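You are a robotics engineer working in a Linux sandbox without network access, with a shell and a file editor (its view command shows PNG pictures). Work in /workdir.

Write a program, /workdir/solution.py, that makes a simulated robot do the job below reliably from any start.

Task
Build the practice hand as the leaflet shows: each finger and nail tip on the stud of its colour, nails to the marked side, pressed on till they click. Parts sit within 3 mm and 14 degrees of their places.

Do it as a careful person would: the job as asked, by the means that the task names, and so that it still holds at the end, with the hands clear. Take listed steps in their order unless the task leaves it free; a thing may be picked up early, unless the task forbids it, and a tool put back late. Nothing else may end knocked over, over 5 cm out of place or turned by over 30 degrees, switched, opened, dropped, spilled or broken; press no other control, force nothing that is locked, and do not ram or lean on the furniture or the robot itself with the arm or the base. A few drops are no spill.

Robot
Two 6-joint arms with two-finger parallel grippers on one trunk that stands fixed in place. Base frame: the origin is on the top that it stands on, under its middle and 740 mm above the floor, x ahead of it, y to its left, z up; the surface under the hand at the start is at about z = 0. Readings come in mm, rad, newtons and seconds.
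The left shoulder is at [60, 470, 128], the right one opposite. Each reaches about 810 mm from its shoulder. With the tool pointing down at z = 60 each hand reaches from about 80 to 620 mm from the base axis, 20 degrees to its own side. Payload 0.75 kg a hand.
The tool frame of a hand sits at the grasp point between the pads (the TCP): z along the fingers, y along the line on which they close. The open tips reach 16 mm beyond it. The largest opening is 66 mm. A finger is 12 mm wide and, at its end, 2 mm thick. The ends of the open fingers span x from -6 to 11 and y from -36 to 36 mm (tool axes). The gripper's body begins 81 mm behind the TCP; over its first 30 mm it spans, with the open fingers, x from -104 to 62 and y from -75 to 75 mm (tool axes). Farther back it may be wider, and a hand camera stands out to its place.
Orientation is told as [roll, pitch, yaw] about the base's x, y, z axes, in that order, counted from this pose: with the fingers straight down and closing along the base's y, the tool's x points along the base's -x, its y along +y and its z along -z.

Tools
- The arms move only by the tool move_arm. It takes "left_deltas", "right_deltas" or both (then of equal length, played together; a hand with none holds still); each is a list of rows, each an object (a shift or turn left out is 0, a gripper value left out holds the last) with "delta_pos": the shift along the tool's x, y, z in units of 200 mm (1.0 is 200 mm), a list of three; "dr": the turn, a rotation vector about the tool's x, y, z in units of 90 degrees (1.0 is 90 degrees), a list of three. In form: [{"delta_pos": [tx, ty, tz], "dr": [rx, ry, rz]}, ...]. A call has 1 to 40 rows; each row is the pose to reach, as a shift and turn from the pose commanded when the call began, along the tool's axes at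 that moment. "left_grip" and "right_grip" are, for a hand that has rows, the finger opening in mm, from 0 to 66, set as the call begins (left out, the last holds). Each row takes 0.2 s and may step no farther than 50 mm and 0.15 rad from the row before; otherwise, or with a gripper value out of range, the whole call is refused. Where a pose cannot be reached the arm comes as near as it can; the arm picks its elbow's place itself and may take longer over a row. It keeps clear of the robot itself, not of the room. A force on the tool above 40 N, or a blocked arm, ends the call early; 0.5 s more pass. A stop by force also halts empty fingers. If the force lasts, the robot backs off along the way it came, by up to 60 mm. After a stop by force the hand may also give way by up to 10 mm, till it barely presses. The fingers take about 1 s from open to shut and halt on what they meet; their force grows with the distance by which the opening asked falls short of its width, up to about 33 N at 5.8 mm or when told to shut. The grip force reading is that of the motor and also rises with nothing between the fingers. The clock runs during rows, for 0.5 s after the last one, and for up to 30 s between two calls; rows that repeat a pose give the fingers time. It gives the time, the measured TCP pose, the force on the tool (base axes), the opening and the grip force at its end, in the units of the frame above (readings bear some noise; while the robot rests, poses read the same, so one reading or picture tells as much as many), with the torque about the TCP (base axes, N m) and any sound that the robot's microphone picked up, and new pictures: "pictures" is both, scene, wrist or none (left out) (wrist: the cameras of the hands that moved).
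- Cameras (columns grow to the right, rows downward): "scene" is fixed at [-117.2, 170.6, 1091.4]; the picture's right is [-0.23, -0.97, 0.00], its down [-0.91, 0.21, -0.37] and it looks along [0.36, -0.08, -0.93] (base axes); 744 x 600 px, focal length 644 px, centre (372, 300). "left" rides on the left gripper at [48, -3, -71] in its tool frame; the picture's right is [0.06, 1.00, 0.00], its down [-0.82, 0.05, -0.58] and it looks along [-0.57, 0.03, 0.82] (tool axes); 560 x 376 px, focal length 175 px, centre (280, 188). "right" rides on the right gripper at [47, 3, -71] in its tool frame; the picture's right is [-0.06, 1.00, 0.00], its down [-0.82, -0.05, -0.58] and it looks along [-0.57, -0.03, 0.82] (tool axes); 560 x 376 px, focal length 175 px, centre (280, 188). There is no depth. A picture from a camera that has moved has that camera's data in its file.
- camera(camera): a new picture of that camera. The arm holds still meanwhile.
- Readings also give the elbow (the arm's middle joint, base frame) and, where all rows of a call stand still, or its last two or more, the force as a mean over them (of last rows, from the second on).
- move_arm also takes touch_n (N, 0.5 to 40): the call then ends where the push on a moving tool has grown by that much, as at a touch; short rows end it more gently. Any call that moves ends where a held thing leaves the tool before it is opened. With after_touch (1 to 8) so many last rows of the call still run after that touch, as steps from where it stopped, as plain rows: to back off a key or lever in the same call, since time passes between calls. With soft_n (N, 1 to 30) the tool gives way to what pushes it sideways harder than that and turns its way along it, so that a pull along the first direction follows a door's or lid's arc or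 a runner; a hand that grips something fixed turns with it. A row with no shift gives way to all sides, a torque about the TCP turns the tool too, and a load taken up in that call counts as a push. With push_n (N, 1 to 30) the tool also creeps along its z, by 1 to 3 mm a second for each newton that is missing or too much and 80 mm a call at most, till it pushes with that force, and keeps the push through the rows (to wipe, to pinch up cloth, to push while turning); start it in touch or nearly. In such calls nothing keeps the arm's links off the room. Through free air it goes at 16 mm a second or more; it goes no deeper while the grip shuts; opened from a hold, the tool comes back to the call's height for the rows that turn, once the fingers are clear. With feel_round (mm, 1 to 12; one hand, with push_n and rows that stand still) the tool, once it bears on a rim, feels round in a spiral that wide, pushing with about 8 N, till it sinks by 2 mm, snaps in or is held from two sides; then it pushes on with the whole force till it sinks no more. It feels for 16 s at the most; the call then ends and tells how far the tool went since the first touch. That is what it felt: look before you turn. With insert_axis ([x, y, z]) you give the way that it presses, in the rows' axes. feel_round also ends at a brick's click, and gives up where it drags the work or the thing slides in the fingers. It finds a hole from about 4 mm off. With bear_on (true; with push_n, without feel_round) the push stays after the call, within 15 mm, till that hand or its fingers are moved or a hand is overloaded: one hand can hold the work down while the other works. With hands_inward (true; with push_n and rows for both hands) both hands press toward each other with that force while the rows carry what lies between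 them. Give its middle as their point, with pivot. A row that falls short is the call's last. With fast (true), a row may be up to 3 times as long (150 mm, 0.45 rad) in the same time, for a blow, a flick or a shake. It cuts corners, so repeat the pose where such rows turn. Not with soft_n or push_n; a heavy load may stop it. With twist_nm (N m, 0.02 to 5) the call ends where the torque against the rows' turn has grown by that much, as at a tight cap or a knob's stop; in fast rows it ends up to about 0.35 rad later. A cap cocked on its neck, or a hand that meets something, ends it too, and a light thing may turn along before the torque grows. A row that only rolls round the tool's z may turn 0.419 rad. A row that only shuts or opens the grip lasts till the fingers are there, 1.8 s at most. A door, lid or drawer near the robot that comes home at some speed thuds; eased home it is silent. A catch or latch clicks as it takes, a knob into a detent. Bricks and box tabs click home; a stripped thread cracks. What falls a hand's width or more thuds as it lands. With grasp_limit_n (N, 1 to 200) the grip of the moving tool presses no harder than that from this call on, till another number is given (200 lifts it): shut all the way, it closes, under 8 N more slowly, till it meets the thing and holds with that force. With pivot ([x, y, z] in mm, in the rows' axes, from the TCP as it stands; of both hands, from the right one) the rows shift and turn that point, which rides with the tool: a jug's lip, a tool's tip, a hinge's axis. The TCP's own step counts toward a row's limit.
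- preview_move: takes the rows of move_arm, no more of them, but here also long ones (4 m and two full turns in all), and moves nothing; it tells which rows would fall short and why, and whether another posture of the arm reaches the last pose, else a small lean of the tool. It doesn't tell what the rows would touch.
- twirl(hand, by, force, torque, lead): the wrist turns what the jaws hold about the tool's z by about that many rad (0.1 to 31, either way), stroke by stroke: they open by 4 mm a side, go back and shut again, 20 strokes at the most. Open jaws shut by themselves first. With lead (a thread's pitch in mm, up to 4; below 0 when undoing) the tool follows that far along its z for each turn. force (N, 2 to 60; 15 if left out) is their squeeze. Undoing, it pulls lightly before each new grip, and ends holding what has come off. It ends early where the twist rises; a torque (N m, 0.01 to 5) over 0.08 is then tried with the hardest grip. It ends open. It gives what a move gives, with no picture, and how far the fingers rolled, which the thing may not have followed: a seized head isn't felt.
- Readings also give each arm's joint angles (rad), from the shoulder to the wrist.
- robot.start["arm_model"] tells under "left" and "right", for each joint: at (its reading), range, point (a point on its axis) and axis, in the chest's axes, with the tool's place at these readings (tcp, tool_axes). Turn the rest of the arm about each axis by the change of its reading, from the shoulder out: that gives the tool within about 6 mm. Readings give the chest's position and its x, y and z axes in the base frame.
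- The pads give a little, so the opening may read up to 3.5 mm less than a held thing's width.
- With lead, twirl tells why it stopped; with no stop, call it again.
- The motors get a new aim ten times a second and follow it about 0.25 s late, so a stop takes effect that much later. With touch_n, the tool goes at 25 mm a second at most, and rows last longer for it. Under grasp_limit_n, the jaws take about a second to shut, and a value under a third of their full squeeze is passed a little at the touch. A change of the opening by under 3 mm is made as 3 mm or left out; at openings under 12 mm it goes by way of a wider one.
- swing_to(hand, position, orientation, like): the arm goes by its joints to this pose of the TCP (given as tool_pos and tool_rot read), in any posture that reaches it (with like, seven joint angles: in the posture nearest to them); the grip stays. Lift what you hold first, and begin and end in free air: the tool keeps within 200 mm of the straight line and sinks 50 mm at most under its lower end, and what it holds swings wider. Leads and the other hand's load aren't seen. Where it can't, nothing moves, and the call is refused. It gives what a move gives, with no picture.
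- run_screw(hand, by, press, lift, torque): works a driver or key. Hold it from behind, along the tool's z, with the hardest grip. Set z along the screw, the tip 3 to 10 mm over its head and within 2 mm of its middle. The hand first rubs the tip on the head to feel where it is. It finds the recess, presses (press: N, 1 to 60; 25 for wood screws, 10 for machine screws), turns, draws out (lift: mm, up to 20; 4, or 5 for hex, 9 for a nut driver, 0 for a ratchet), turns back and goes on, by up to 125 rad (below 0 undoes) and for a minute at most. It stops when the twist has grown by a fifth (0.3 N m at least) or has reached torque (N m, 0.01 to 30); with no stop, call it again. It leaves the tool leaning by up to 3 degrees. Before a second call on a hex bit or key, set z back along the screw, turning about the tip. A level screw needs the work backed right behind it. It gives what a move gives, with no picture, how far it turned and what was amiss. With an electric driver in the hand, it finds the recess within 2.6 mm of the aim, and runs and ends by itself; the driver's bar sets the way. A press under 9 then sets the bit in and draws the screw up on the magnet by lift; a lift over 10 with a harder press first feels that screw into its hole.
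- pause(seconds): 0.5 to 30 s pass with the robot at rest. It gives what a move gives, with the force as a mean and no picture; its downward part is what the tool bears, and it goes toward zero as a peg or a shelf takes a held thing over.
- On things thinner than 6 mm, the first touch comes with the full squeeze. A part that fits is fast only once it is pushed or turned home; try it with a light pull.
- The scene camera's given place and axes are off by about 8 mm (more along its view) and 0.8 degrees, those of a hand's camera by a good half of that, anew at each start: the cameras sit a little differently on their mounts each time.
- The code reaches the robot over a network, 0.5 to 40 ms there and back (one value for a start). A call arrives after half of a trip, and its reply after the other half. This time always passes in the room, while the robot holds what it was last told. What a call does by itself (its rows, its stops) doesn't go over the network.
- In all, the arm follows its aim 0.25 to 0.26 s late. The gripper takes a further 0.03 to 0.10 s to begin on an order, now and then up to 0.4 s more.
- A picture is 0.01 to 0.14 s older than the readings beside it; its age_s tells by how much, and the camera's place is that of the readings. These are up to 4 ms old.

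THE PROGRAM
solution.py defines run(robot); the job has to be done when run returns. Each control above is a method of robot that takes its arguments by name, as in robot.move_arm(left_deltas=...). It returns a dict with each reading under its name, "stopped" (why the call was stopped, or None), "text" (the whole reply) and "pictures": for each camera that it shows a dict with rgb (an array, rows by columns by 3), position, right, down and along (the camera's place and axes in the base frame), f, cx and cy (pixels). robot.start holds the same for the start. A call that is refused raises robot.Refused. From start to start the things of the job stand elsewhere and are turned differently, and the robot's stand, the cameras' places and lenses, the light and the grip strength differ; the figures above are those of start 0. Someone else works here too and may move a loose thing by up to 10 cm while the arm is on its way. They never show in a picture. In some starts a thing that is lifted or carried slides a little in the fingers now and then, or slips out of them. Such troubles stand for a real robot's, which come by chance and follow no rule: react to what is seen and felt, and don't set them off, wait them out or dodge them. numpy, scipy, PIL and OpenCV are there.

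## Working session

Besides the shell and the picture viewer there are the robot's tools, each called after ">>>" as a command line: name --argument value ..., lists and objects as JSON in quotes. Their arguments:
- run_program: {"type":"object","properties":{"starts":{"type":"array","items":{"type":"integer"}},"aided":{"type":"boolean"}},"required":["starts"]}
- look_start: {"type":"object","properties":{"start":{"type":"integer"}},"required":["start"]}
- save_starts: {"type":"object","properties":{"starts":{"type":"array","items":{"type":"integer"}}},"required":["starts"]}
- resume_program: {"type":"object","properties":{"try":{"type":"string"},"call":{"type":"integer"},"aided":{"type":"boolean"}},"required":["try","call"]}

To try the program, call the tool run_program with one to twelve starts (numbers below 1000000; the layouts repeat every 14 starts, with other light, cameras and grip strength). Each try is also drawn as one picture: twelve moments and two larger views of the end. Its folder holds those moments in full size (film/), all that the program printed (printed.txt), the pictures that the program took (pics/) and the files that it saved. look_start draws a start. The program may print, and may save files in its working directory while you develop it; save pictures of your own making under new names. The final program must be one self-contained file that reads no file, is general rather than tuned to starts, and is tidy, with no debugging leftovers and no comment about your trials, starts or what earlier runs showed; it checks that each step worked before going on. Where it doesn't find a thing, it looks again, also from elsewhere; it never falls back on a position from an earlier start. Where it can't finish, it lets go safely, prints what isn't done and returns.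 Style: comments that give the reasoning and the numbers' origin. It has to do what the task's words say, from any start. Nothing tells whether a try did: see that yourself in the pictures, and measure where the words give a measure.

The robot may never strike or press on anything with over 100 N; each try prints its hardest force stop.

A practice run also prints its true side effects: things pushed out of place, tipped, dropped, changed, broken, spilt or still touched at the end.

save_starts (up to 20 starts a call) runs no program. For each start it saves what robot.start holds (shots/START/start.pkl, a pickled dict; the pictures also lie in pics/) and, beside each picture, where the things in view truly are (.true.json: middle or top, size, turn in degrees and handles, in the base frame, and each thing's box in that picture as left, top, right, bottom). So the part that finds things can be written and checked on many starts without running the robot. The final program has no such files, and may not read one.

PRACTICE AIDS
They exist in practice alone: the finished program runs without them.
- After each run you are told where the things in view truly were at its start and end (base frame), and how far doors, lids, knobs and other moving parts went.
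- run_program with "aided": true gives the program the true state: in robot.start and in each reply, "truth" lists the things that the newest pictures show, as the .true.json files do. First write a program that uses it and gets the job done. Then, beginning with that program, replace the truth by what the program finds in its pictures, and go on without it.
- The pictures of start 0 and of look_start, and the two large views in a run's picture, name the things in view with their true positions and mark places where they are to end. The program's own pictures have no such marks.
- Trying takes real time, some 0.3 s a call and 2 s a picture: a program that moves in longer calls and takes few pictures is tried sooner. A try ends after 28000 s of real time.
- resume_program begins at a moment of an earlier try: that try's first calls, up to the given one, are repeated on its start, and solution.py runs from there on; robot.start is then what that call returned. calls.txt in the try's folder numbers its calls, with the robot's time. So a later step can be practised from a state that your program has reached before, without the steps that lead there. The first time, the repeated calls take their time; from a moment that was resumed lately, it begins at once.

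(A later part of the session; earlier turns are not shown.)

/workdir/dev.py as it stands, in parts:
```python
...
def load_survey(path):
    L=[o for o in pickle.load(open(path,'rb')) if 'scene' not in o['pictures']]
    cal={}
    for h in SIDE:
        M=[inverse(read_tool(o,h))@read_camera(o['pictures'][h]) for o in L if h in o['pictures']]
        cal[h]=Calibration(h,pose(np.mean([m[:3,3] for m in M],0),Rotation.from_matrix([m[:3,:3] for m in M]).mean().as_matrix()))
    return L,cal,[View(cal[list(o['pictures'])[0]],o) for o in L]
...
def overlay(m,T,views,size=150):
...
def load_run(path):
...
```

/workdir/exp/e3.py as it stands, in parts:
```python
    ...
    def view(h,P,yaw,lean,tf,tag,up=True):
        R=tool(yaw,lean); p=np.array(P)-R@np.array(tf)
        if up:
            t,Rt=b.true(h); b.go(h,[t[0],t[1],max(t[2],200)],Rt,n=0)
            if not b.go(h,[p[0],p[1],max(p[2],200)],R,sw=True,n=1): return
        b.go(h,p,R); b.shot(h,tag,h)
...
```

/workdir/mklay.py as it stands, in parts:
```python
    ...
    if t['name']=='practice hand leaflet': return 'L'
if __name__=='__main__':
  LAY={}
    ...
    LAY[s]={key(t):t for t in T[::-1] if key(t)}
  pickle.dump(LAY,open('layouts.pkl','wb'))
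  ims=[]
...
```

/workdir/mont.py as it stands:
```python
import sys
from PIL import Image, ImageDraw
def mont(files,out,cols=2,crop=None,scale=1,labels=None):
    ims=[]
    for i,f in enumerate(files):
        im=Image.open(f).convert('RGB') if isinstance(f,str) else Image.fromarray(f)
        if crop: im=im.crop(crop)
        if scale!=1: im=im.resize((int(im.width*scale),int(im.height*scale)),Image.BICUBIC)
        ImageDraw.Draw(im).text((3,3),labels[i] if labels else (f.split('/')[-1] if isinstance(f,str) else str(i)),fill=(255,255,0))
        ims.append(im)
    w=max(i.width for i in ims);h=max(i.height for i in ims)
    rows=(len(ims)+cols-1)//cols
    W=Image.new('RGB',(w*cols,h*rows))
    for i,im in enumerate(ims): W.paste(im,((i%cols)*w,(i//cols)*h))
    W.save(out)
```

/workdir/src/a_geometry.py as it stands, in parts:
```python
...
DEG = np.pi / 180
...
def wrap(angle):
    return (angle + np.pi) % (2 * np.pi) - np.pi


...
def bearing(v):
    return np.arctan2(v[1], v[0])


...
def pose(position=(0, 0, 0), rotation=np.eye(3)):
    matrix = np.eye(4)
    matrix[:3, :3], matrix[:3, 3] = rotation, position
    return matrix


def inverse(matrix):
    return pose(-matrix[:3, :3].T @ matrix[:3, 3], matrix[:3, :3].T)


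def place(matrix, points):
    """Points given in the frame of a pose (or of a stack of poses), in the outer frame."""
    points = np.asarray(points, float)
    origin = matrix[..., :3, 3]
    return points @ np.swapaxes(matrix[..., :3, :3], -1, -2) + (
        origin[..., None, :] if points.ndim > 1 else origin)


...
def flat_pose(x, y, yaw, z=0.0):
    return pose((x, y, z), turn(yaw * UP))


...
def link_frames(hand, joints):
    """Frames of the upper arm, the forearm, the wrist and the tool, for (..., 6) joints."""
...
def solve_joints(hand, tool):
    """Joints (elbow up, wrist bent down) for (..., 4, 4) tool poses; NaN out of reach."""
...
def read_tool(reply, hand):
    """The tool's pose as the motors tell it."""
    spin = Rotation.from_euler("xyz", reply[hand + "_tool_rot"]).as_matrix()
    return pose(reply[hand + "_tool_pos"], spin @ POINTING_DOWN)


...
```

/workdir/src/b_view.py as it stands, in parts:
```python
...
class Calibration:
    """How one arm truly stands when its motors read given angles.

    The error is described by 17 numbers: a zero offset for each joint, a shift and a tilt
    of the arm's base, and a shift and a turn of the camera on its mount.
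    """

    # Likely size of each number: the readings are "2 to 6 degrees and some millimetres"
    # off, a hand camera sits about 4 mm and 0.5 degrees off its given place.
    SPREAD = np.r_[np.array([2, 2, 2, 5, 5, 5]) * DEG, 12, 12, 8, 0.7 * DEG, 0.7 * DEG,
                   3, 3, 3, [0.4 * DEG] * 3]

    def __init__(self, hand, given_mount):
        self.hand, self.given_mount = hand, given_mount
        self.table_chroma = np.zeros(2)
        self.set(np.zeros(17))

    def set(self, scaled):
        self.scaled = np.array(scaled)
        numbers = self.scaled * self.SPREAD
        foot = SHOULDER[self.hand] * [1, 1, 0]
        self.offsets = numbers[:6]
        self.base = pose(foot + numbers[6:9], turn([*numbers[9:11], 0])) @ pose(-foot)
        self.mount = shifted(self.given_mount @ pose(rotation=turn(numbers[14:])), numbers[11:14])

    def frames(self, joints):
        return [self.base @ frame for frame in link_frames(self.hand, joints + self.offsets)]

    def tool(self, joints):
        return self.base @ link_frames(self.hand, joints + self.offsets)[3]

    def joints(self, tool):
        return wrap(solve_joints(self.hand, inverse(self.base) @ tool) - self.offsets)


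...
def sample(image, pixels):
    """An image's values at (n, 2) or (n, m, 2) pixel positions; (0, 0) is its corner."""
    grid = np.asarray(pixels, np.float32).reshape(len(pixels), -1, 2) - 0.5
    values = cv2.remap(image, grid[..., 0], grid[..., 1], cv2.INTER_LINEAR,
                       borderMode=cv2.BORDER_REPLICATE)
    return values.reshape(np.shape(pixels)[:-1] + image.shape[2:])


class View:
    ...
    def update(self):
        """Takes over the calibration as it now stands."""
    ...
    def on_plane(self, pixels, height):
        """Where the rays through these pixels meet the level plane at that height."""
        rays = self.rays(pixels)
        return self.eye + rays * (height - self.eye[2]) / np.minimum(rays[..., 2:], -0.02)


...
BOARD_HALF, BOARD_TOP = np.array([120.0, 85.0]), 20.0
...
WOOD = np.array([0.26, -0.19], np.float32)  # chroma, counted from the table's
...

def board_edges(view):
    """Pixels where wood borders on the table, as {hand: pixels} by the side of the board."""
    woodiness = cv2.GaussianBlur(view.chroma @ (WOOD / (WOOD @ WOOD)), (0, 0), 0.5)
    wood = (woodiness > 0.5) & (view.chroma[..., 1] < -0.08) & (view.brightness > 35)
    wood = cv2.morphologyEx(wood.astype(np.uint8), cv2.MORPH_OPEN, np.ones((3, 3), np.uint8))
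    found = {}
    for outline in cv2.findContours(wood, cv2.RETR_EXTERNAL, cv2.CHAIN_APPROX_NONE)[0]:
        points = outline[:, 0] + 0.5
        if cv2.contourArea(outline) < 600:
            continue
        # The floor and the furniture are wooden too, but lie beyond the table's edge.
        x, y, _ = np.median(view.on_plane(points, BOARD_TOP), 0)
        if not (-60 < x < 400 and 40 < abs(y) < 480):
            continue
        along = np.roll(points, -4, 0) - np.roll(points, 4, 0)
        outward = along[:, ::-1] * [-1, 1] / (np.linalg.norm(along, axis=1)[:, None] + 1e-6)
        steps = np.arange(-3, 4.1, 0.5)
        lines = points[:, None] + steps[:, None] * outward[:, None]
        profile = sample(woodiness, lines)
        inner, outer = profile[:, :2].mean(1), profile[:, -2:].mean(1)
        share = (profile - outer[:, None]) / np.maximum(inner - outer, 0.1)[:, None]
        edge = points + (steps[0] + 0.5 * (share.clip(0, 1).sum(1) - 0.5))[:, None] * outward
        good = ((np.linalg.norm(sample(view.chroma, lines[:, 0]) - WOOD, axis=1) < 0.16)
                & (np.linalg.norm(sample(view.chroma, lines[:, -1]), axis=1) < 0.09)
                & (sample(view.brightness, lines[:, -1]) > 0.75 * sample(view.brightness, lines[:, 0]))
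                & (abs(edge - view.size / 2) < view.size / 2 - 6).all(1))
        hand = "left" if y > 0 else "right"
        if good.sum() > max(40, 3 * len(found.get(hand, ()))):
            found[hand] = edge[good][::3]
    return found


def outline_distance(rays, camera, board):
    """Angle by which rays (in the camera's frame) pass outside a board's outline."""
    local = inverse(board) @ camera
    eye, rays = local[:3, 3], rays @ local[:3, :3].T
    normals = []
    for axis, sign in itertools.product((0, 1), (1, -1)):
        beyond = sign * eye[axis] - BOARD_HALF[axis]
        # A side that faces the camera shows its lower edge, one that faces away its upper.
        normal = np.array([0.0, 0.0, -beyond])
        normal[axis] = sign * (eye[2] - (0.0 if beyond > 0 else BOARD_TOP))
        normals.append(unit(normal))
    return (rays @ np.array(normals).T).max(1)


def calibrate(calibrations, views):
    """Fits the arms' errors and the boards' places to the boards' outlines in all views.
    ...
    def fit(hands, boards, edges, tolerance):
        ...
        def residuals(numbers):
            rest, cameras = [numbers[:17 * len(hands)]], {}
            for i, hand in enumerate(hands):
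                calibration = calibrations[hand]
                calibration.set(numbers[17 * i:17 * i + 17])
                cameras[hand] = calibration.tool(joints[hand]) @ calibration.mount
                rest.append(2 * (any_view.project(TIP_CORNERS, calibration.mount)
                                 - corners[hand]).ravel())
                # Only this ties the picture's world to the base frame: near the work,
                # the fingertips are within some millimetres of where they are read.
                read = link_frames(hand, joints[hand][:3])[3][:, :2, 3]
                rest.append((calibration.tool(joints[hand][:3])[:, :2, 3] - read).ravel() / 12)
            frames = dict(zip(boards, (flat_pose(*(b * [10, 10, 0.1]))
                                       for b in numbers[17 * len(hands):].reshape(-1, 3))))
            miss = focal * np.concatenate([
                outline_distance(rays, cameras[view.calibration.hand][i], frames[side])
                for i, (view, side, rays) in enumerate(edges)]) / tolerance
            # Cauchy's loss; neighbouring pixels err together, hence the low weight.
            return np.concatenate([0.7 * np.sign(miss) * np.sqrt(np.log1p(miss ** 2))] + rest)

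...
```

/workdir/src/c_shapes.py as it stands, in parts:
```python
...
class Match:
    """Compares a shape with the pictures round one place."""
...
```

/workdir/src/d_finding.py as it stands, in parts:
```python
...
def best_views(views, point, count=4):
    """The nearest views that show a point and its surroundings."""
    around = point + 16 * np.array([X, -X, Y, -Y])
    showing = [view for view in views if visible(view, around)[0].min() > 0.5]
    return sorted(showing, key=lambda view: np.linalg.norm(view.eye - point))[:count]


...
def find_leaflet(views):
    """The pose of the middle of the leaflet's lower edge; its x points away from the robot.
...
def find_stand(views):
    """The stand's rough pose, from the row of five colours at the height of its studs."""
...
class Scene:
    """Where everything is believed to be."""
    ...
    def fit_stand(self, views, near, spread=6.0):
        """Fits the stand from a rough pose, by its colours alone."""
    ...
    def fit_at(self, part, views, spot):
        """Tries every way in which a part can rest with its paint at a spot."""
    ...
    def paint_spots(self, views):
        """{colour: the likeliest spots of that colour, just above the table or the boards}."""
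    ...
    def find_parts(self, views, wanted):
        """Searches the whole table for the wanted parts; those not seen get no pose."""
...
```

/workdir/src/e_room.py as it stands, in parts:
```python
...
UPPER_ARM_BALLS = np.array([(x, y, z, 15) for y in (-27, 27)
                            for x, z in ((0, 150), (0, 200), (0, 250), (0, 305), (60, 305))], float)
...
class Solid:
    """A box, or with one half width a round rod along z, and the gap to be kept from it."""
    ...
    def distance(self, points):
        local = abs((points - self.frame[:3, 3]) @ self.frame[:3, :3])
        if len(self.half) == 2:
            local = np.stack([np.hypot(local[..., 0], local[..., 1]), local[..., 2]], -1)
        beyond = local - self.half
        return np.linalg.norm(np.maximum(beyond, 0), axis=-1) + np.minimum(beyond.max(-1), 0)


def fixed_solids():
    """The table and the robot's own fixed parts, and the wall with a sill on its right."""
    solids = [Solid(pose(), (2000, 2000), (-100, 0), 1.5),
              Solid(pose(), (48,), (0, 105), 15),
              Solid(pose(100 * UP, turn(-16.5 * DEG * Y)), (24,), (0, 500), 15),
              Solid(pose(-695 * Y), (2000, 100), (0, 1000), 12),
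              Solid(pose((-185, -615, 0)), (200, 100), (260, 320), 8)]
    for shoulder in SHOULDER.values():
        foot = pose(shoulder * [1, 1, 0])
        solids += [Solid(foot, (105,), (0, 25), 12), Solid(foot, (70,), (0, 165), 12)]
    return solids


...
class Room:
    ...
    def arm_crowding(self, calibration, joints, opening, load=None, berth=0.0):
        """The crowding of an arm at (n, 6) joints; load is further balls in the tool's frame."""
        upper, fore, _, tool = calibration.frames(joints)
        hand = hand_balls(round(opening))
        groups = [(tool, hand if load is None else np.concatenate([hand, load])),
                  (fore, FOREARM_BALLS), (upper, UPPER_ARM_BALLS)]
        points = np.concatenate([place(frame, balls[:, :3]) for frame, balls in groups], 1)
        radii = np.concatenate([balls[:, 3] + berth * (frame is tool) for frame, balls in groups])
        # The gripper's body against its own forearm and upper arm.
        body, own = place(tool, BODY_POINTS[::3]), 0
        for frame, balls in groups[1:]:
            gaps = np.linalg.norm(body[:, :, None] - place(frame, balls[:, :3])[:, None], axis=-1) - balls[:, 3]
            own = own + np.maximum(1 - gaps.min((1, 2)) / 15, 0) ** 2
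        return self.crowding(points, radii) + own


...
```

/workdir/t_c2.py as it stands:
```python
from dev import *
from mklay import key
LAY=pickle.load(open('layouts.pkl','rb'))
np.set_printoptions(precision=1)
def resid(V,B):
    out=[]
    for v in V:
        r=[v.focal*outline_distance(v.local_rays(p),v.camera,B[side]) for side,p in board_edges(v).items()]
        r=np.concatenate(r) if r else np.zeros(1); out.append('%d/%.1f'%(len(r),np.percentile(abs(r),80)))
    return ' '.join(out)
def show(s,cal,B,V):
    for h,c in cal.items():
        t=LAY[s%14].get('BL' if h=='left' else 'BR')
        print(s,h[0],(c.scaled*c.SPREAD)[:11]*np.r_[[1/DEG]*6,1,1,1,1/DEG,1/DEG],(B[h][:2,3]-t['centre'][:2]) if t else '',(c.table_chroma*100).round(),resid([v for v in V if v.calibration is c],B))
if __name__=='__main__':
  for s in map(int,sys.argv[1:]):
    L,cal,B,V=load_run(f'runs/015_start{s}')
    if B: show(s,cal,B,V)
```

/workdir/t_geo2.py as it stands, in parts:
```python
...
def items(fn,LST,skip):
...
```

View /workdir/v/a.png

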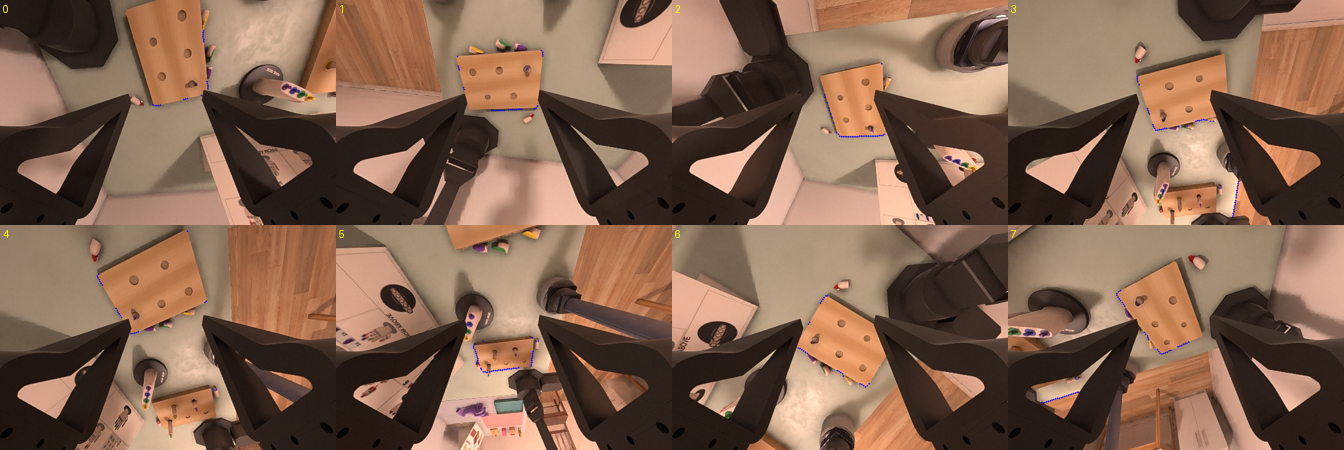

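```bash
cd /workdir; cat > t_w.py <<'E'
from dev import *
np.set_printoptions(precision=2)
for s in (0,2,6,10,11):
  L,cal,B,V=load_run(f'runs/015_start{s}')
  for o in [o for o in L if o['hand']=='right'][-1:]:
    q=solve_joints('right',read_tool(o,'right')); up=link_frames('right',q)[0]; P=place(up,UPPER_ARM_BALLS[:,:3])
    print(s,q,[round((S.distance(P)-15).min()) for S in fixed_solids()[3:5]],o['right_tool_pos'])
for s in range(14):
    o=pickle.load(open(f'shots/{s}/start.pkl','rb')); q=solve_joints('right',read_tool(o,'right')); P=place(link_frames('right',q)[0],UPPER_ARM_BALLS[:,:3]); print(s,o['left_tool_pos'],o['right_tool_pos'],q,[round((S.distance(P)-15).min()) for S in fixed_solids()[3:5]])
L,cal,B,V=load_run('runs/015_start3')
for v in V[8:16:3]+V[:1]:
    p=np.array([[u,w] for u in range(0,560,4) for w in range(0,170,4)]); c=v.chroma[p[:,1],p[:,0]]; c=c[(c@WOOD>.06)&(c[:,1]<-.1)]; print(np.percentile(c,[10,50,90],axis=0).T)
E
export OMP_NUM_THREADS=1 OPENBLAS_NUM_THREADS=1; python3 t_w.py
```

```text
0 [ 1.87 -0.24  0.65 -0.16  1.19 -1.41] [32, 15] [12.8, -215.9, 115.8]
2 [ 0.38 -0.17 -0.12  0.01  1.9   0.39] [66, 11] [327.5, -361.6, 319.7]
6 [ 0.15 -0.36  0.16 -0.    1.79  0.15] [67, -7] [297.2, -434.4, 289.3]
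10 [ 0.19 -0.3  -0.01 -0.    1.9   0.19] [67, -7] [307.8, -422.8, 324.4]
11 [ 1.84 -0.29  0.69 -0.18  1.22 -1.47] [18, 16] [28.3, -230.5, 119.5]
0 [300.0, 468.9, 324.2] [298.2, -354.4, 339.1] [ 0.45 -0.24 -0.12  0.    1.95  0.45] [54, -1]
1 [300.0, 469.8, 310.4] [312.7, -378.2, 316.0] [ 0.35 -0.25 -0.03 -0.    1.87  0.34] [59, -7]
2 [394.5, 471.6, 202.2] [277.1, -314.5, 347.4] [ 0.62 -0.22 -0.17  0.    1.98  0.62] [49, 10]
3 [300.1, 470.3, 318.6] [289.2, -365.7, 323.0] [ 0.43 -0.3  -0.01 -0.    1.89  0.43] [48, -12]
4 [396.0, 468.7, 285.0] [334.8, -357.7, 292.3] [ 0.39 -0.18 -0.02 -0.    1.78  0.39] [65, 9]
5 [395.6, 468.8, 236.8] [317.3, -379.5, 243.8] [ 0.34 -0.27  0.24 -0.    1.63  0.34] [57, -12]
6 [396.2, 468.6, 282.1] [297.4, -434.3, 289.3] [ 0.15 -0.37  0.17  0.    1.79  0.15] [67, -7]
7 [394.3, 469.6, 201.6] [254.1, -332.6, 361.1] [ 0.62 -0.3  -0.15  0.    2.03  0.61] [37, -2]
8 [395.8, 471.5, 266.3] [307.7, -352.2, 273.1] [ 0.44 -0.26  0.13 -0.    1.72  0.44] [52, -5]
9 [394.3, 471.3, 201.8] [238.0, -344.6, 362.9] [ 0.61 -0.36 -0.1  -0.    2.04  0.61] [27, -11]
10 [300.2, 470.6, 319.0] [307.8, -422.7, 324.6] [ 0.19 -0.3  -0.02 -0.    1.9   0.19] [67, -7]
11 [396.7, 469.5, 305.7] [322.6, -367.0, 312.1] [ 0.37 -0.21 -0.05 -0.    1.85  0.37] [62, 2]
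12 [396.1, 468.3, 286.7] [387.7, -414.9, 293.6] [ 0.17 -0.06 -0.15 -0.    1.8   0.17] [80, 27]
13 [299.8, 469.5, 323.5] [253.0, -390.0, 341.0] [ 0.39 -0.41  0.02  0.    1.98  0.39] [38, -24]
[[ 0.21  0.25  0.31]
 [-0.3  -0.23 -0.18]]
[[ 0.22  0.26  0.29]
 [-0.24 -0.19 -0.16]]
[[ 0.21  0.23  0.27]
 [-0.27 -0.22 -0.18]]
[[ 0.22  0.28  0.32]
 [-0.27 -0.23 -0.18]]
```

```bash
cd /workdir; python3 - <<'E'
s=open('/workdir/src/b_view.py').read()
s=s.replace('''    # Likely size of each number: the readings are "2 to 6 degrees and some millimetres"
    # off, a hand camera sits about 4 mm and 0.5 degrees off its given place.
    SPREAD = np.r_[np.array([2, 2, 2, 5, 5, 5]) * DEG, 12, 12, 8, 0.7 * DEG, 0.7 * DEG,
''','''    # Likely size of each number: the readings are "2 to 6 degrees and some millimetres"
    # off, mostly in the wrist; a camera sits about 4 mm and 0.5 degrees off its given place.
    SPREAD = np.r_[np.array([0.7, 0.5, 0.5, 3, 3, 3]) * DEG, 2, 2, 1.5, 0.3 * DEG, 0.3 * DEG,
''')
s=s.replace('''                # Only this ties the picture's world to the base frame: near the work,
                # the fingertips are within some millimetres of where they are read.
                read = link_frames(hand, joints[hand][:3])[3][:, :2, 3]
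                rest.append((calibration.tool(joints[hand][:3])[:, :2, 3] - read).ravel() / 12)
''','')
a=s.index('def board_edges'); b=s.index('def outline_distance')
s=s[:a]+'''def board_edges(view):
    """Pixels where a board borders on the table, as {hand: pixels} by the board's side."""
    woodiness = cv2.GaussianBlur(view.chroma @ (WOOD / (WOOD @ WOOD)), (0, 0), 0.5)
    wood = (woodiness > 0.5) & (view.chroma[..., 1] < -0.08) & (view.brightness > 35)
    wood = cv2.morphologyEx(wood.astype(np.uint8), cv2.MORPH_OPEN, np.ones((3, 3), np.uint8))
    green, found = view.rgb[..., 1].astype(np.float32), {}
    for outline in cv2.findContours(wood, cv2.RETR_EXTERNAL, cv2.CHAIN_APPROX_NONE)[0]:
        points = outline[:, 0] + 0.5
        if cv2.contourArea(outline) < 600:
            continue
        # The floor and the furniture are wooden too, but lie farther off and spread wider.
        flat = view.on_plane(points, BOARD_TOP)
        x, y, _ = middle = np.median(flat, 0)
        if not (-60 < x < 400 and 60 < abs(y) < 450
                and np.percentile(np.linalg.norm(flat - middle, axis=1), 85) < 240):
            continue
        along = np.roll(points, -4, 0) - np.roll(points, 4, 0)
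        outward = along[:, ::-1] * [-1, 1] / (np.linalg.norm(along, axis=1)[:, None] + 1e-6)
        steps = np.arange(-3, 4.1, 0.5)
        lines = points[:, None] + steps[:, None] * outward[:, None]
        profile = sample(woodiness, lines)
        inner, outer = profile[:, :2].mean(1), profile[:, -2:].mean(1)
        share = (profile - outer[:, None]) / np.maximum(inner - outer, 0.1)[:, None]
        edge = points + (steps[0] + 0.5 * (share.clip(0, 1).sum(1) - 0.5))[:, None] * outward
        good = ((np.linalg.norm(sample(view.chroma, lines[:, 0]) - WOOD, axis=1) < 0.16)
                & (np.linalg.norm(sample(view.chroma, lines[:, -1]), axis=1) < 0.09)
                & (sample(green, lines[:, -1]) > 0.75 * sample(green, lines[:, 0]))
                & (abs(edge - view.size / 2) < view.size / 2 - 6).all(1))
        hand = "left" if y > 0 else "right"
        if good.sum() > max(40, 3 * len(found.get(hand, ()))):
            found[hand] = edge[good][::3]
    return found


'''+s[b:]
open('/workdir/src/b_view.py','w').write(s)
s=open('/workdir/src/e_room.py').read()
s=s.replace("Solid(pose((-185, -615, 0)), (200, 100), (260, 320), 8)","Solid(pose((-160, -652, 0)), (200, 100), (260, 320), 8)")
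s=s.replace('''        upper, fore, _, tool = calibration.frames(joints)
''','''        _, fore, _, tool = calibration.frames(joints)
        upper = link_frames(calibration.hand, joints)[0]  # as read: the wall was measured so
''')
open('/workdir/src/e_room.py','w').write(s)
E
cat > t_c3.py <<'E'
from t_c2 import *
for a in sys.argv[1:]:
    run,s,n=a.split(':'); s=int(s)
    if run=='006': _,cal,V=load_survey(f'runs/006_start{s}/log.pkl')
    else: L,cal,B,V=load_run(f'runs/{run}_start{s}')
    V=V[:int(n)]
    for c in cal.values(): c.set(np.zeros(17))
    t=time.time(); B=calibrate(cal,V); show(s,cal,B,V)
    pickle.dump(({h:(c.given_mount,c.scaled,c.table_chroma) for h,c in cal.items()},B),open(f'cache_cal{run}_{s}.pkl','wb'))
E
export OMP_NUM_THREADS=1 OPENBLAS_NUM_THREADS=1; (python3 t_c3.py 015:{0,1,2,3,5,8,9}:16 > v/o1.txt 2>&1 & python3 t_c3.py 015:{11,12,13}:16 006:{1,4,6,7}:16 > v/o2.txt 2>&1; wait); cat v/o1.txt v/o2.txt
```

```text
0 l [-0.8 -0.4  0.7  5.   3.3 -5.5 -0.1  0.4  0.8  0.5 -0.2] [-11.1   4.6] [ -4. -11.] 99/0.3 111/0.3 121/0.4 168/0.4 221/0.2 135/0.3 81/0.3 107/0.4
0 r [ 0.7 -0.  -0.1  0.8 -0.4 -0.2  0.1 -0.4 -1.7  0.3 -0.3] [-2.4  1.2] [-9. -6.] 161/0.2 123/0.3 92/0.6 155/0.3 195/0.3 104/0.3 66/0.2 82/0.3
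1 l [ 0.5 -0.2 -0.1 -2.3 -2.1  2.   0.1  0.8  0.3 -0.1 -0.1] [8.5 0.1] [-7. -6.] 177/0.3 62/0.3 100/52.8 147/0.3 159/0.2 81/0.4 75/0.2 124/0.5
1 r [-0.3 -0.2  0.1 -0.7 -1.3  0.3 -0.1 -0.8 -0.7  0.1 -0.2] [ 6. -2.] [-3. -8.] 94/0.2 104/0.2 101/0.7 138/0.2 180/0.3 63/0.3 81/0.2 112/0.8
2 l [ 1.1 -0.2  0.1 -2.5  0.2  2.5  0.8  1.6  0.1 -0.2  0.2] [2.3 1.7] [ -7. -11.] 119/0.2 104/0.3 103/0.2 116/0.4 191/0.2 74/0.4 91/0.4 87/0.3
2 r [ 0.5 -0.5  0.3 -0.4 -2.5 -0.3 -0.8 -1.6 -0.5  0.1 -0. ] [ 5.7 -1. ] [ -7. -10.] 100/0.2 86/0.2 111/0.4 147/0.2 161/0.2 65/0.3 51/0.2 85/0.7
3 l [ 0.2 -0.1 -0.1 -0.1  1.9  2.3 -0.4  2.2 -0.   0.1 -0.2] [-3.2  2. ] [-3. -8.] 157/0.2 83/0.3 100/0.3 157/0.4 208/0.3 97/0.4 73/0.3 100/0.7
3 r [-0.9 -0.1 -0.2  3.3  1.1  0.8  0.4 -2.2 -1.5  0.3 -0.1] [-3.   0.2] [ 16. -19.] 63/0.3 102/1.5 85/1.0 124/0.4 147/0.4 80/0.9 59/0.2 99/14.3
5 l [ 1.6  0.1 -0.  -1.   3.6  1.9  1.1  2.2 -0.4  0.2 -0.5] [-4.6  3.1] [-7. -6.] 96/0.4 98/0.2 82/0.3 111/0.3 170/0.3 105/0.4 57/0.4 94/0.7
5 r [ 0.7 -0.2  0.2  0.9 -3.1 -0.5 -1.1 -2.2  0.1  0.  -0.4] [5.3 0.7] [-10.  -3.] 124/0.2 89/0.3 73/0.3 148/0.2 163/0.1 59/0.2 60/0.1 116/0.4
8 l [ 0.7 -0.   0.3 -2.  -0.1  0.1  0.3  1.4  0.4 -0.2 -0.2]  [-9. -6.] 79/0.5 63/0.4 90/0.6 151/0.4 137/0.3 55/0.3 62/0.4 85/0.7
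8 r [ 0.  -0.3 -0.1  0.2  0.8  2.3 -0.3 -1.4 -0.7  0.2  0.3] [-0.6 -3.2] [-10.  -7.] 36/0.4 101/0.4 120/0.3 118/0.3 142/0.2 77/0.4 54/0.3 57/0.6
9 l [ 1.4 -0.1  0.2 -2.3  1.1  1.1  0.6  2.5  0.7 -0.1 -0. ] [-2.   0.5] [-4. -5.] 159/0.1 117/0.2 122/0.2 144/0.2 239/0.2 68/0.3 97/0.1 114/0.2
9 r [-0.2 -0.2 -0.3  2.6 -1.5  1.3 -0.6 -2.5 -0.2  0.2  0.1] [ 4.4 -1.8] [-6. -2.] 94/0.2 92/0.3 79/0.3 120/0.3 161/0.2 81/0.2 57/0.2 85/0.2
11 l [ 0.5  0.1 -0.2 -0.6 -0.5 -2.4 -0.1  1.9 -0.1 -0.1 -0.2] [3.7 2.4] [-13.   1.] 140/0.3 51/0.3 84/0.4 155/0.3 175/0.2 78/0.3 64/0.4 109/0.4
11 r [-0.6  0.2 -0.   2.5 -2.2  0.3  0.1 -1.9 -0.8  0.1 -0.6] [ 6.  -0.1] [-12.   1.] 105/0.1 118/0.3 78/0.5 120/0.3 150/0.3 60/0.2 57/0.2 80/0.3
12 l [-2.  -0.   0.1  3.7 -4.3  8.4 -1.6  0.2  0.   0.2 -0.4] [8.  0.5] [-12.  -4.] 144/0.3 77/0.3 131/0.5 154/0.3 155/0.2 75/0.4 74/0.6 131/0.5
12 r [-1.2 -0.1 -0.   0.5  2.2 -1.   1.6 -0.2 -0.5  0.1 -0.1] [-0.6 -1.7] [-11.  -5.] 108/0.3 115/0.3 84/63.3 115/0.3 170/0.2 118/0.3 83/0.2 86/0.2
13 l [ 0.2 -0.1 -0.4 -0.4  0.  -2.2  0.2  1.4 -0.3  0.1 -0.3] [3.6 0.7] [-7. -5.] 161/0.3 81/0.3 97/0.4 172/0.4 194/0.3 98/0.4 97/0.3 120/0.7
13 r [ 0.2 -0.3  0.4 -0.8 -1.3 -0.4 -0.2 -1.4  0.1 -0.1 -0.1] [ 3.4 -2.6] [-13.  -1.] 121/0.2 113/0.4 95/55.2 151/0.2 174/0.2 116/0.3 58/0.2 91/0.5
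1 l [ 0.5 -0.1 -0.2 -2.3 -2.1  1.9  0.1  0.5 -0.1 -0.2 -0.1] [8.8 0.4] [-7. -6.] 148/0.2 167/0.2 83/0.3 122/0.4 62/0.2 96/53.6 166/0.3 64/0.3
1 r [-0.2 -0.2  0.1 -0.7 -1.2  0.4 -0.1 -0.5 -0.6  0.2 -0.1] [ 5.6 -1.9] [-3. -8.] 78/0.2 184/0.2 56/0.2 100/0.4 78/0.2 85/0.5 90/0.1 127/0.3
4 l [-1.   0.  -0.1  0.8 -3.  -2.6 -1.3  0.9 -0.6  0.1 -0.3] [5.9 0. ] [-11.  -6.] 168/0.4 172/0.2 78/0.4 122/0.5 93/0.4 81/0.6 128/0.3 75/0.3
4 r [-1.5 -0.1  0.   2.1  1.5 -1.2  1.3 -0.9 -0.8  0.3 -0.3] [-0.7 -2.1] [-12.  -5.] 67/0.3 155/0.2 107/0.3 98/0.5 57/0.2 68/0.3 136/0.2 132/0.2
6 l [ 0.2 -0.   0.2  1.1  0.3 -2.5  0.6  0.3  0.5  0.2 -0.5] [1. 2.] [-5. -4.] 160/0.3 207/0.2 125/0.3 103/0.3 75/0.3 102/0.3 124/0.2 74/0.3
6 r [ 1.  -0.1 -0.1 -2.2 -1.9  1.  -0.6 -0.3 -0.8  0.1 -0.1] [ 5.3 -0.8] [-8. -3.] 70/0.2 184/0.2 110/0.2 98/0.5 68/0.2 87/0.4 109/0.2 145/0.3
7 l [ 0.  -0.3  0.1 -1.5 -2.1  3.5 -0.4  0.7 -0.2 -0.2 -0. ] [5.5 1. ] [-13.  -1.] 151/0.2 170/0.2 80/0.3 97/0.4 67/0.3 109/52.8 179/0.3 61/0.4
7 r [-0.9  0.  -0.1  0.9  0.7  0.8  0.4 -0.7 -1.1  0.1 -0.3] [ 0.5 -2. ] [-12.  -1.] 56/0.2 151/0.2 139/0.2 82/0.6 53/0.2 62/0.3 89/0.1 129/0.2
```

```bash
cd /workdir; cat > t_find.py <<'E'
from dev import *
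from mklay import key
LAY=pickle.load(open('layouts.pkl','rb'))
LAY[8]['BL']=dict(centre=[65.,253,10],yaw=-90.)
def truth_frame(B,L,p):
    k='left' if p[1]>0 else 'right'; T=L['BL' if p[1]>0 else 'BR']
    a=(T['yaw']+90)*DEG; b=bearing(B[k][:3,0]); a+=np.round((b-a)/np.pi)*np.pi
    return B[k]@inverse(flat_pose(*T['centre'][:2],a))
def report(sc,L):
    out=[]
    for p in sc.parts:
        k=('N' if p.is_nail else 'F')+p.colour[0]; t=L[k]
        if p.pose is None: out.append(k+' MISSING'); continue
        W=truth_frame(sc.boards,L,t['centre']); c=place(W,t['centre']); e=place(p.pose,p.middle)-c; tilt=np.degrees(np.arccos(p.pose[2,2]))
        ye=wrap(bearing(p.pose[:3,0])-t['yaw']*DEG-bearing(W[:3,0]))/DEG if t['tilt']<10 and p.is_nail else 0
        bad=np.linalg.norm(e)>3 or abs(tilt-t['tilt'])>8 or abs(ye)>15
        out.append('%s %.2f%s'%(k,p.score,' !! e%s tilt %.0f/%d yaw %.0f'%(e.round(0),tilt,t['tilt'],ye) if bad else ''))
    print('  ','; '.join(out))
def scene_of(s,run='015'):
    L,cal,B,V=load_run(f'runs/{run}_start{s}'); V=V[:24]; f=f'cache_sc{run}_{s}.pkl'
    try: c,B,lf,S=pickle.load(open(f,'rb'))
    except OSError:
        B=calibrate(cal,V); sc=Scene(); lf=find_leaflet(V); S=sc.fit_stand(V,find_stand(V)).pose; c={h:(c.scaled,c.table_chroma) for h,c in cal.items()}; pickle.dump((c,B,lf,S),open(f,'wb'))
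    for h in cal: cal[h].set(c[h][0]); cal[h].table_chroma=c[h][1]
    for v in V: v.update()
    sc=Scene(); sc.boards,sc.leaflet,sc.stand=B,lf,S
    return sc,cal,V
if __name__=='__main__':
  for s in map(int,sys.argv[1:]):
    sc,cal,V=scene_of(s); L=LAY[s%14]; t=time.time()
    sc.find_parts(V,sc.parts); print(s,len(V),round(time.time()-t),end=''); report(sc,L)
    pickle.dump([p.pose for p in sc.parts],open(f'cache_parts{s}.pkl','wb'))
E
export OMP_NUM_THREADS=1 OPENBLAS_NUM_THREADS=1; (python3 t_find.py 0 1 2 3 5 > v/o1.txt 2>&1 & python3 t_find.py 8 9 11 12 13 > v/o2.txt 2>&1; wait); cat v/o1.txt v/o2.txt
```

```text
0 19 11   Fr 0.69; Fy 0.30; Fg 0.39; Fb 0.58; Fp 0.63; Nr 0.88; Ny 0.71 !! e[ 0.  1. -2.] tilt 86/99 yaw 0; Ng 0.27 !! e[109. 227. -14.] tilt 99/0 yaw 75; Nb 0.51 !! e[-3.  2. -1.] tilt 100/87 yaw 0; Np 0.45
1 24 17   Fr 0.72; Fy 0.64; Fg 0.74; Fb 0.56; Fp 0.82; Nr 0.86; Ny 0.27 !! e[-2. -7. -0.] tilt 111/86 yaw 0; Ng 0.79 !! e[ 2.  1. -0.] tilt 97/87 yaw 0; Nb 0.20 !! e[-27. 271. -12.] tilt 106/0 yaw -49; Np 0.73
2 23 12   Fr 0.61; Fy 0.30 !! e[-2. -2. -2.] tilt 85/90 yaw 0; Fg 0.58; Fb 0.65 !! e[ 1.  2. -2.] tilt 88/90 yaw 0; Fp 0.41; Nr 0.73; Ny 0.65; Ng MISSING; Nb 0.49; Np 0.61 !! e[ 1. -1. -1.] tilt 110/99 yaw 0
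3 18 14   Fr 0.76 !! e[-5.  1.  0.] tilt 88/89 yaw 0; Fy 0.23; Fg 0.31; Fb 0.76; Fp 0.79; Nr 0.53 !! e[-2.  7.  0.] tilt 103/87 yaw 0; Ny 0.52 !! e[ 1. -3.  0.] tilt 92/99 yaw 0; Ng 0.62 !! e[ 1. -2.  3.] tilt 95/99 yaw 0; Nb 0.42 !! e[ 1.  9. -4.] tilt 121/0 yaw -46; Np 0.73
5 24 15   Fr 0.52; Fy 0.57; Fg 0.68; Fb 0.58; Fp 0.64 !! e[ 3. -2. -0.] tilt 86/89 yaw 0; Nr 0.72; Ny 0.57; Ng 0.67 !! e[ 2. -1. -2.] tilt 96/86 yaw 0; Nb 0.63; Np 0.59 !! e[-2.  0.  1.] tilt 91/99 yaw 0
8 24 14   Fr 0.61; Fy 0.72; Fg 0.64; Fb 0.81; Fp 0.73; Nr 0.60; Ny 0.72; Ng 0.55 !! e[ 1. -2. -0.] tilt 97/88 yaw 0; Nb 0.82; Np 0.68
9 24 13   Fr 0.89; Fy 0.49; Fg 0.45; Fb 0.93; Fp 0.85; Nr 0.75; Ny 0.55 !! e[-1. -1.  3.] tilt 95/99 yaw 0; Ng 0.56 !! e[ 3.  3. -1.] tilt 92/87 yaw 0; Nb 0.74; Np 0.59 !! e[1. 0. 1.] tilt 99/90 yaw 0
11 19 13   Fr 0.50; Fy 0.36; Fg 0.60; Fb 0.69; Fp 0.80 !! e[-1. -0. -4.] tilt 77/64 yaw 0; Nr 0.54; Ny 0.54 !! e[-0. -1. -0.] tilt 88/99 yaw 0; Ng MISSING; Nb 0.93; Np 0.55
12 24 15   Fr 0.81; Fy 0.62; Fg 0.71; Fb 0.92; Fp 0.77; Nr 0.86; Ny 0.56; Ng 0.76 !! e[-2. -1.  0.] tilt 97/86 yaw 0; Nb 0.70; Np 0.73
13 24 14   Fr 0.37 !! e[ 2. -2. -1.] tilt 78/89 yaw 0; Fy 0.73; Fg 0.32; Fb 0.84; Fp 0.72; Nr 0.61; Ny 0.74; Ng 0.84; Nb 0.45; Np 0.60 !! e[-2.  2.  2.] tilt 96/99 yaw 0
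```

```bash
cd /workdir; cat > t_f2.py <<'E'
from t_find import *
ims=[]
for arg in sys.argv[1:]:
  s,ks=arg.split(':'); s=int(s); sc,cal,V=scene_of(s); L=LAY[s%14]; spots=sc.paint_spots(V)
  for p in sc.parts:
    k=('N' if p.is_nail else 'F')+p.colour[0]; t=L[k]; c=place(truth_frame(sc.boards,L,t['centre']),t['centre'])
    if k not in ks: continue
    d=np.linalg.norm((spots[p.colour]-c)[:,:2],axis=1); f=sc.fit_at(p,V,spots[p.colour][d.argmin()])
    vs=best_views(V,c,4); T=pose(c-p.middle); m=Match(vs,p.shape,T,4); ims+=overlay(m,f.pose if f.pose is not None else pose((0,0,-999)),vs,110); print(s,k,t['tilt'],t['centre'][2],d.round(),round(f.area),round(f.score,2))
mont(ims,'v/a.png',cols=12)
E
export OMP_NUM_THREADS=1 OPENBLAS_NUM_THREADS=1; python3 t_f2.py 0:NgNb 1:NbNyNg 2:NgFy 11:Ng 12:Ng 3:Nb 13:Fr 11:Fp
```

```text
0 Ng 0 35.0 [473.   5. 250. 236.] 0 -1.0
0 Nb 87 8.0 [494.  11. 513.  91.] 111 0.51
1 Ny 86 9.0 [269.  13. 274. 155.] 60 0.27
1 Ng 87 9.0 [669. 631.  12. 593.] 212 0.79
1 Nb 0 34.0 [365. 338. 279. 319.] 37 0.2
2 Fy 90 8.0 [ 21. 334.  33.  24.] 139 0.3
2 Ng 99 8.0 [430.   6.  45. 226.] 18 0.09
11 Ng 0 35.0 [445. 408.   8. 120.] 10 0.05
12 Ng 86 9.0 [ 13. 611. 287.  70.] 229 0.76
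3 Nb 0 34.0 [405. 451.   3. 172.] 70 0.42
13 Fr 89 10.0 [ 15. 427. 310. 327.] 180 0.37
11 Fp 64 16.0 [ 14.  16. 627. 342.] 237 0.88
```

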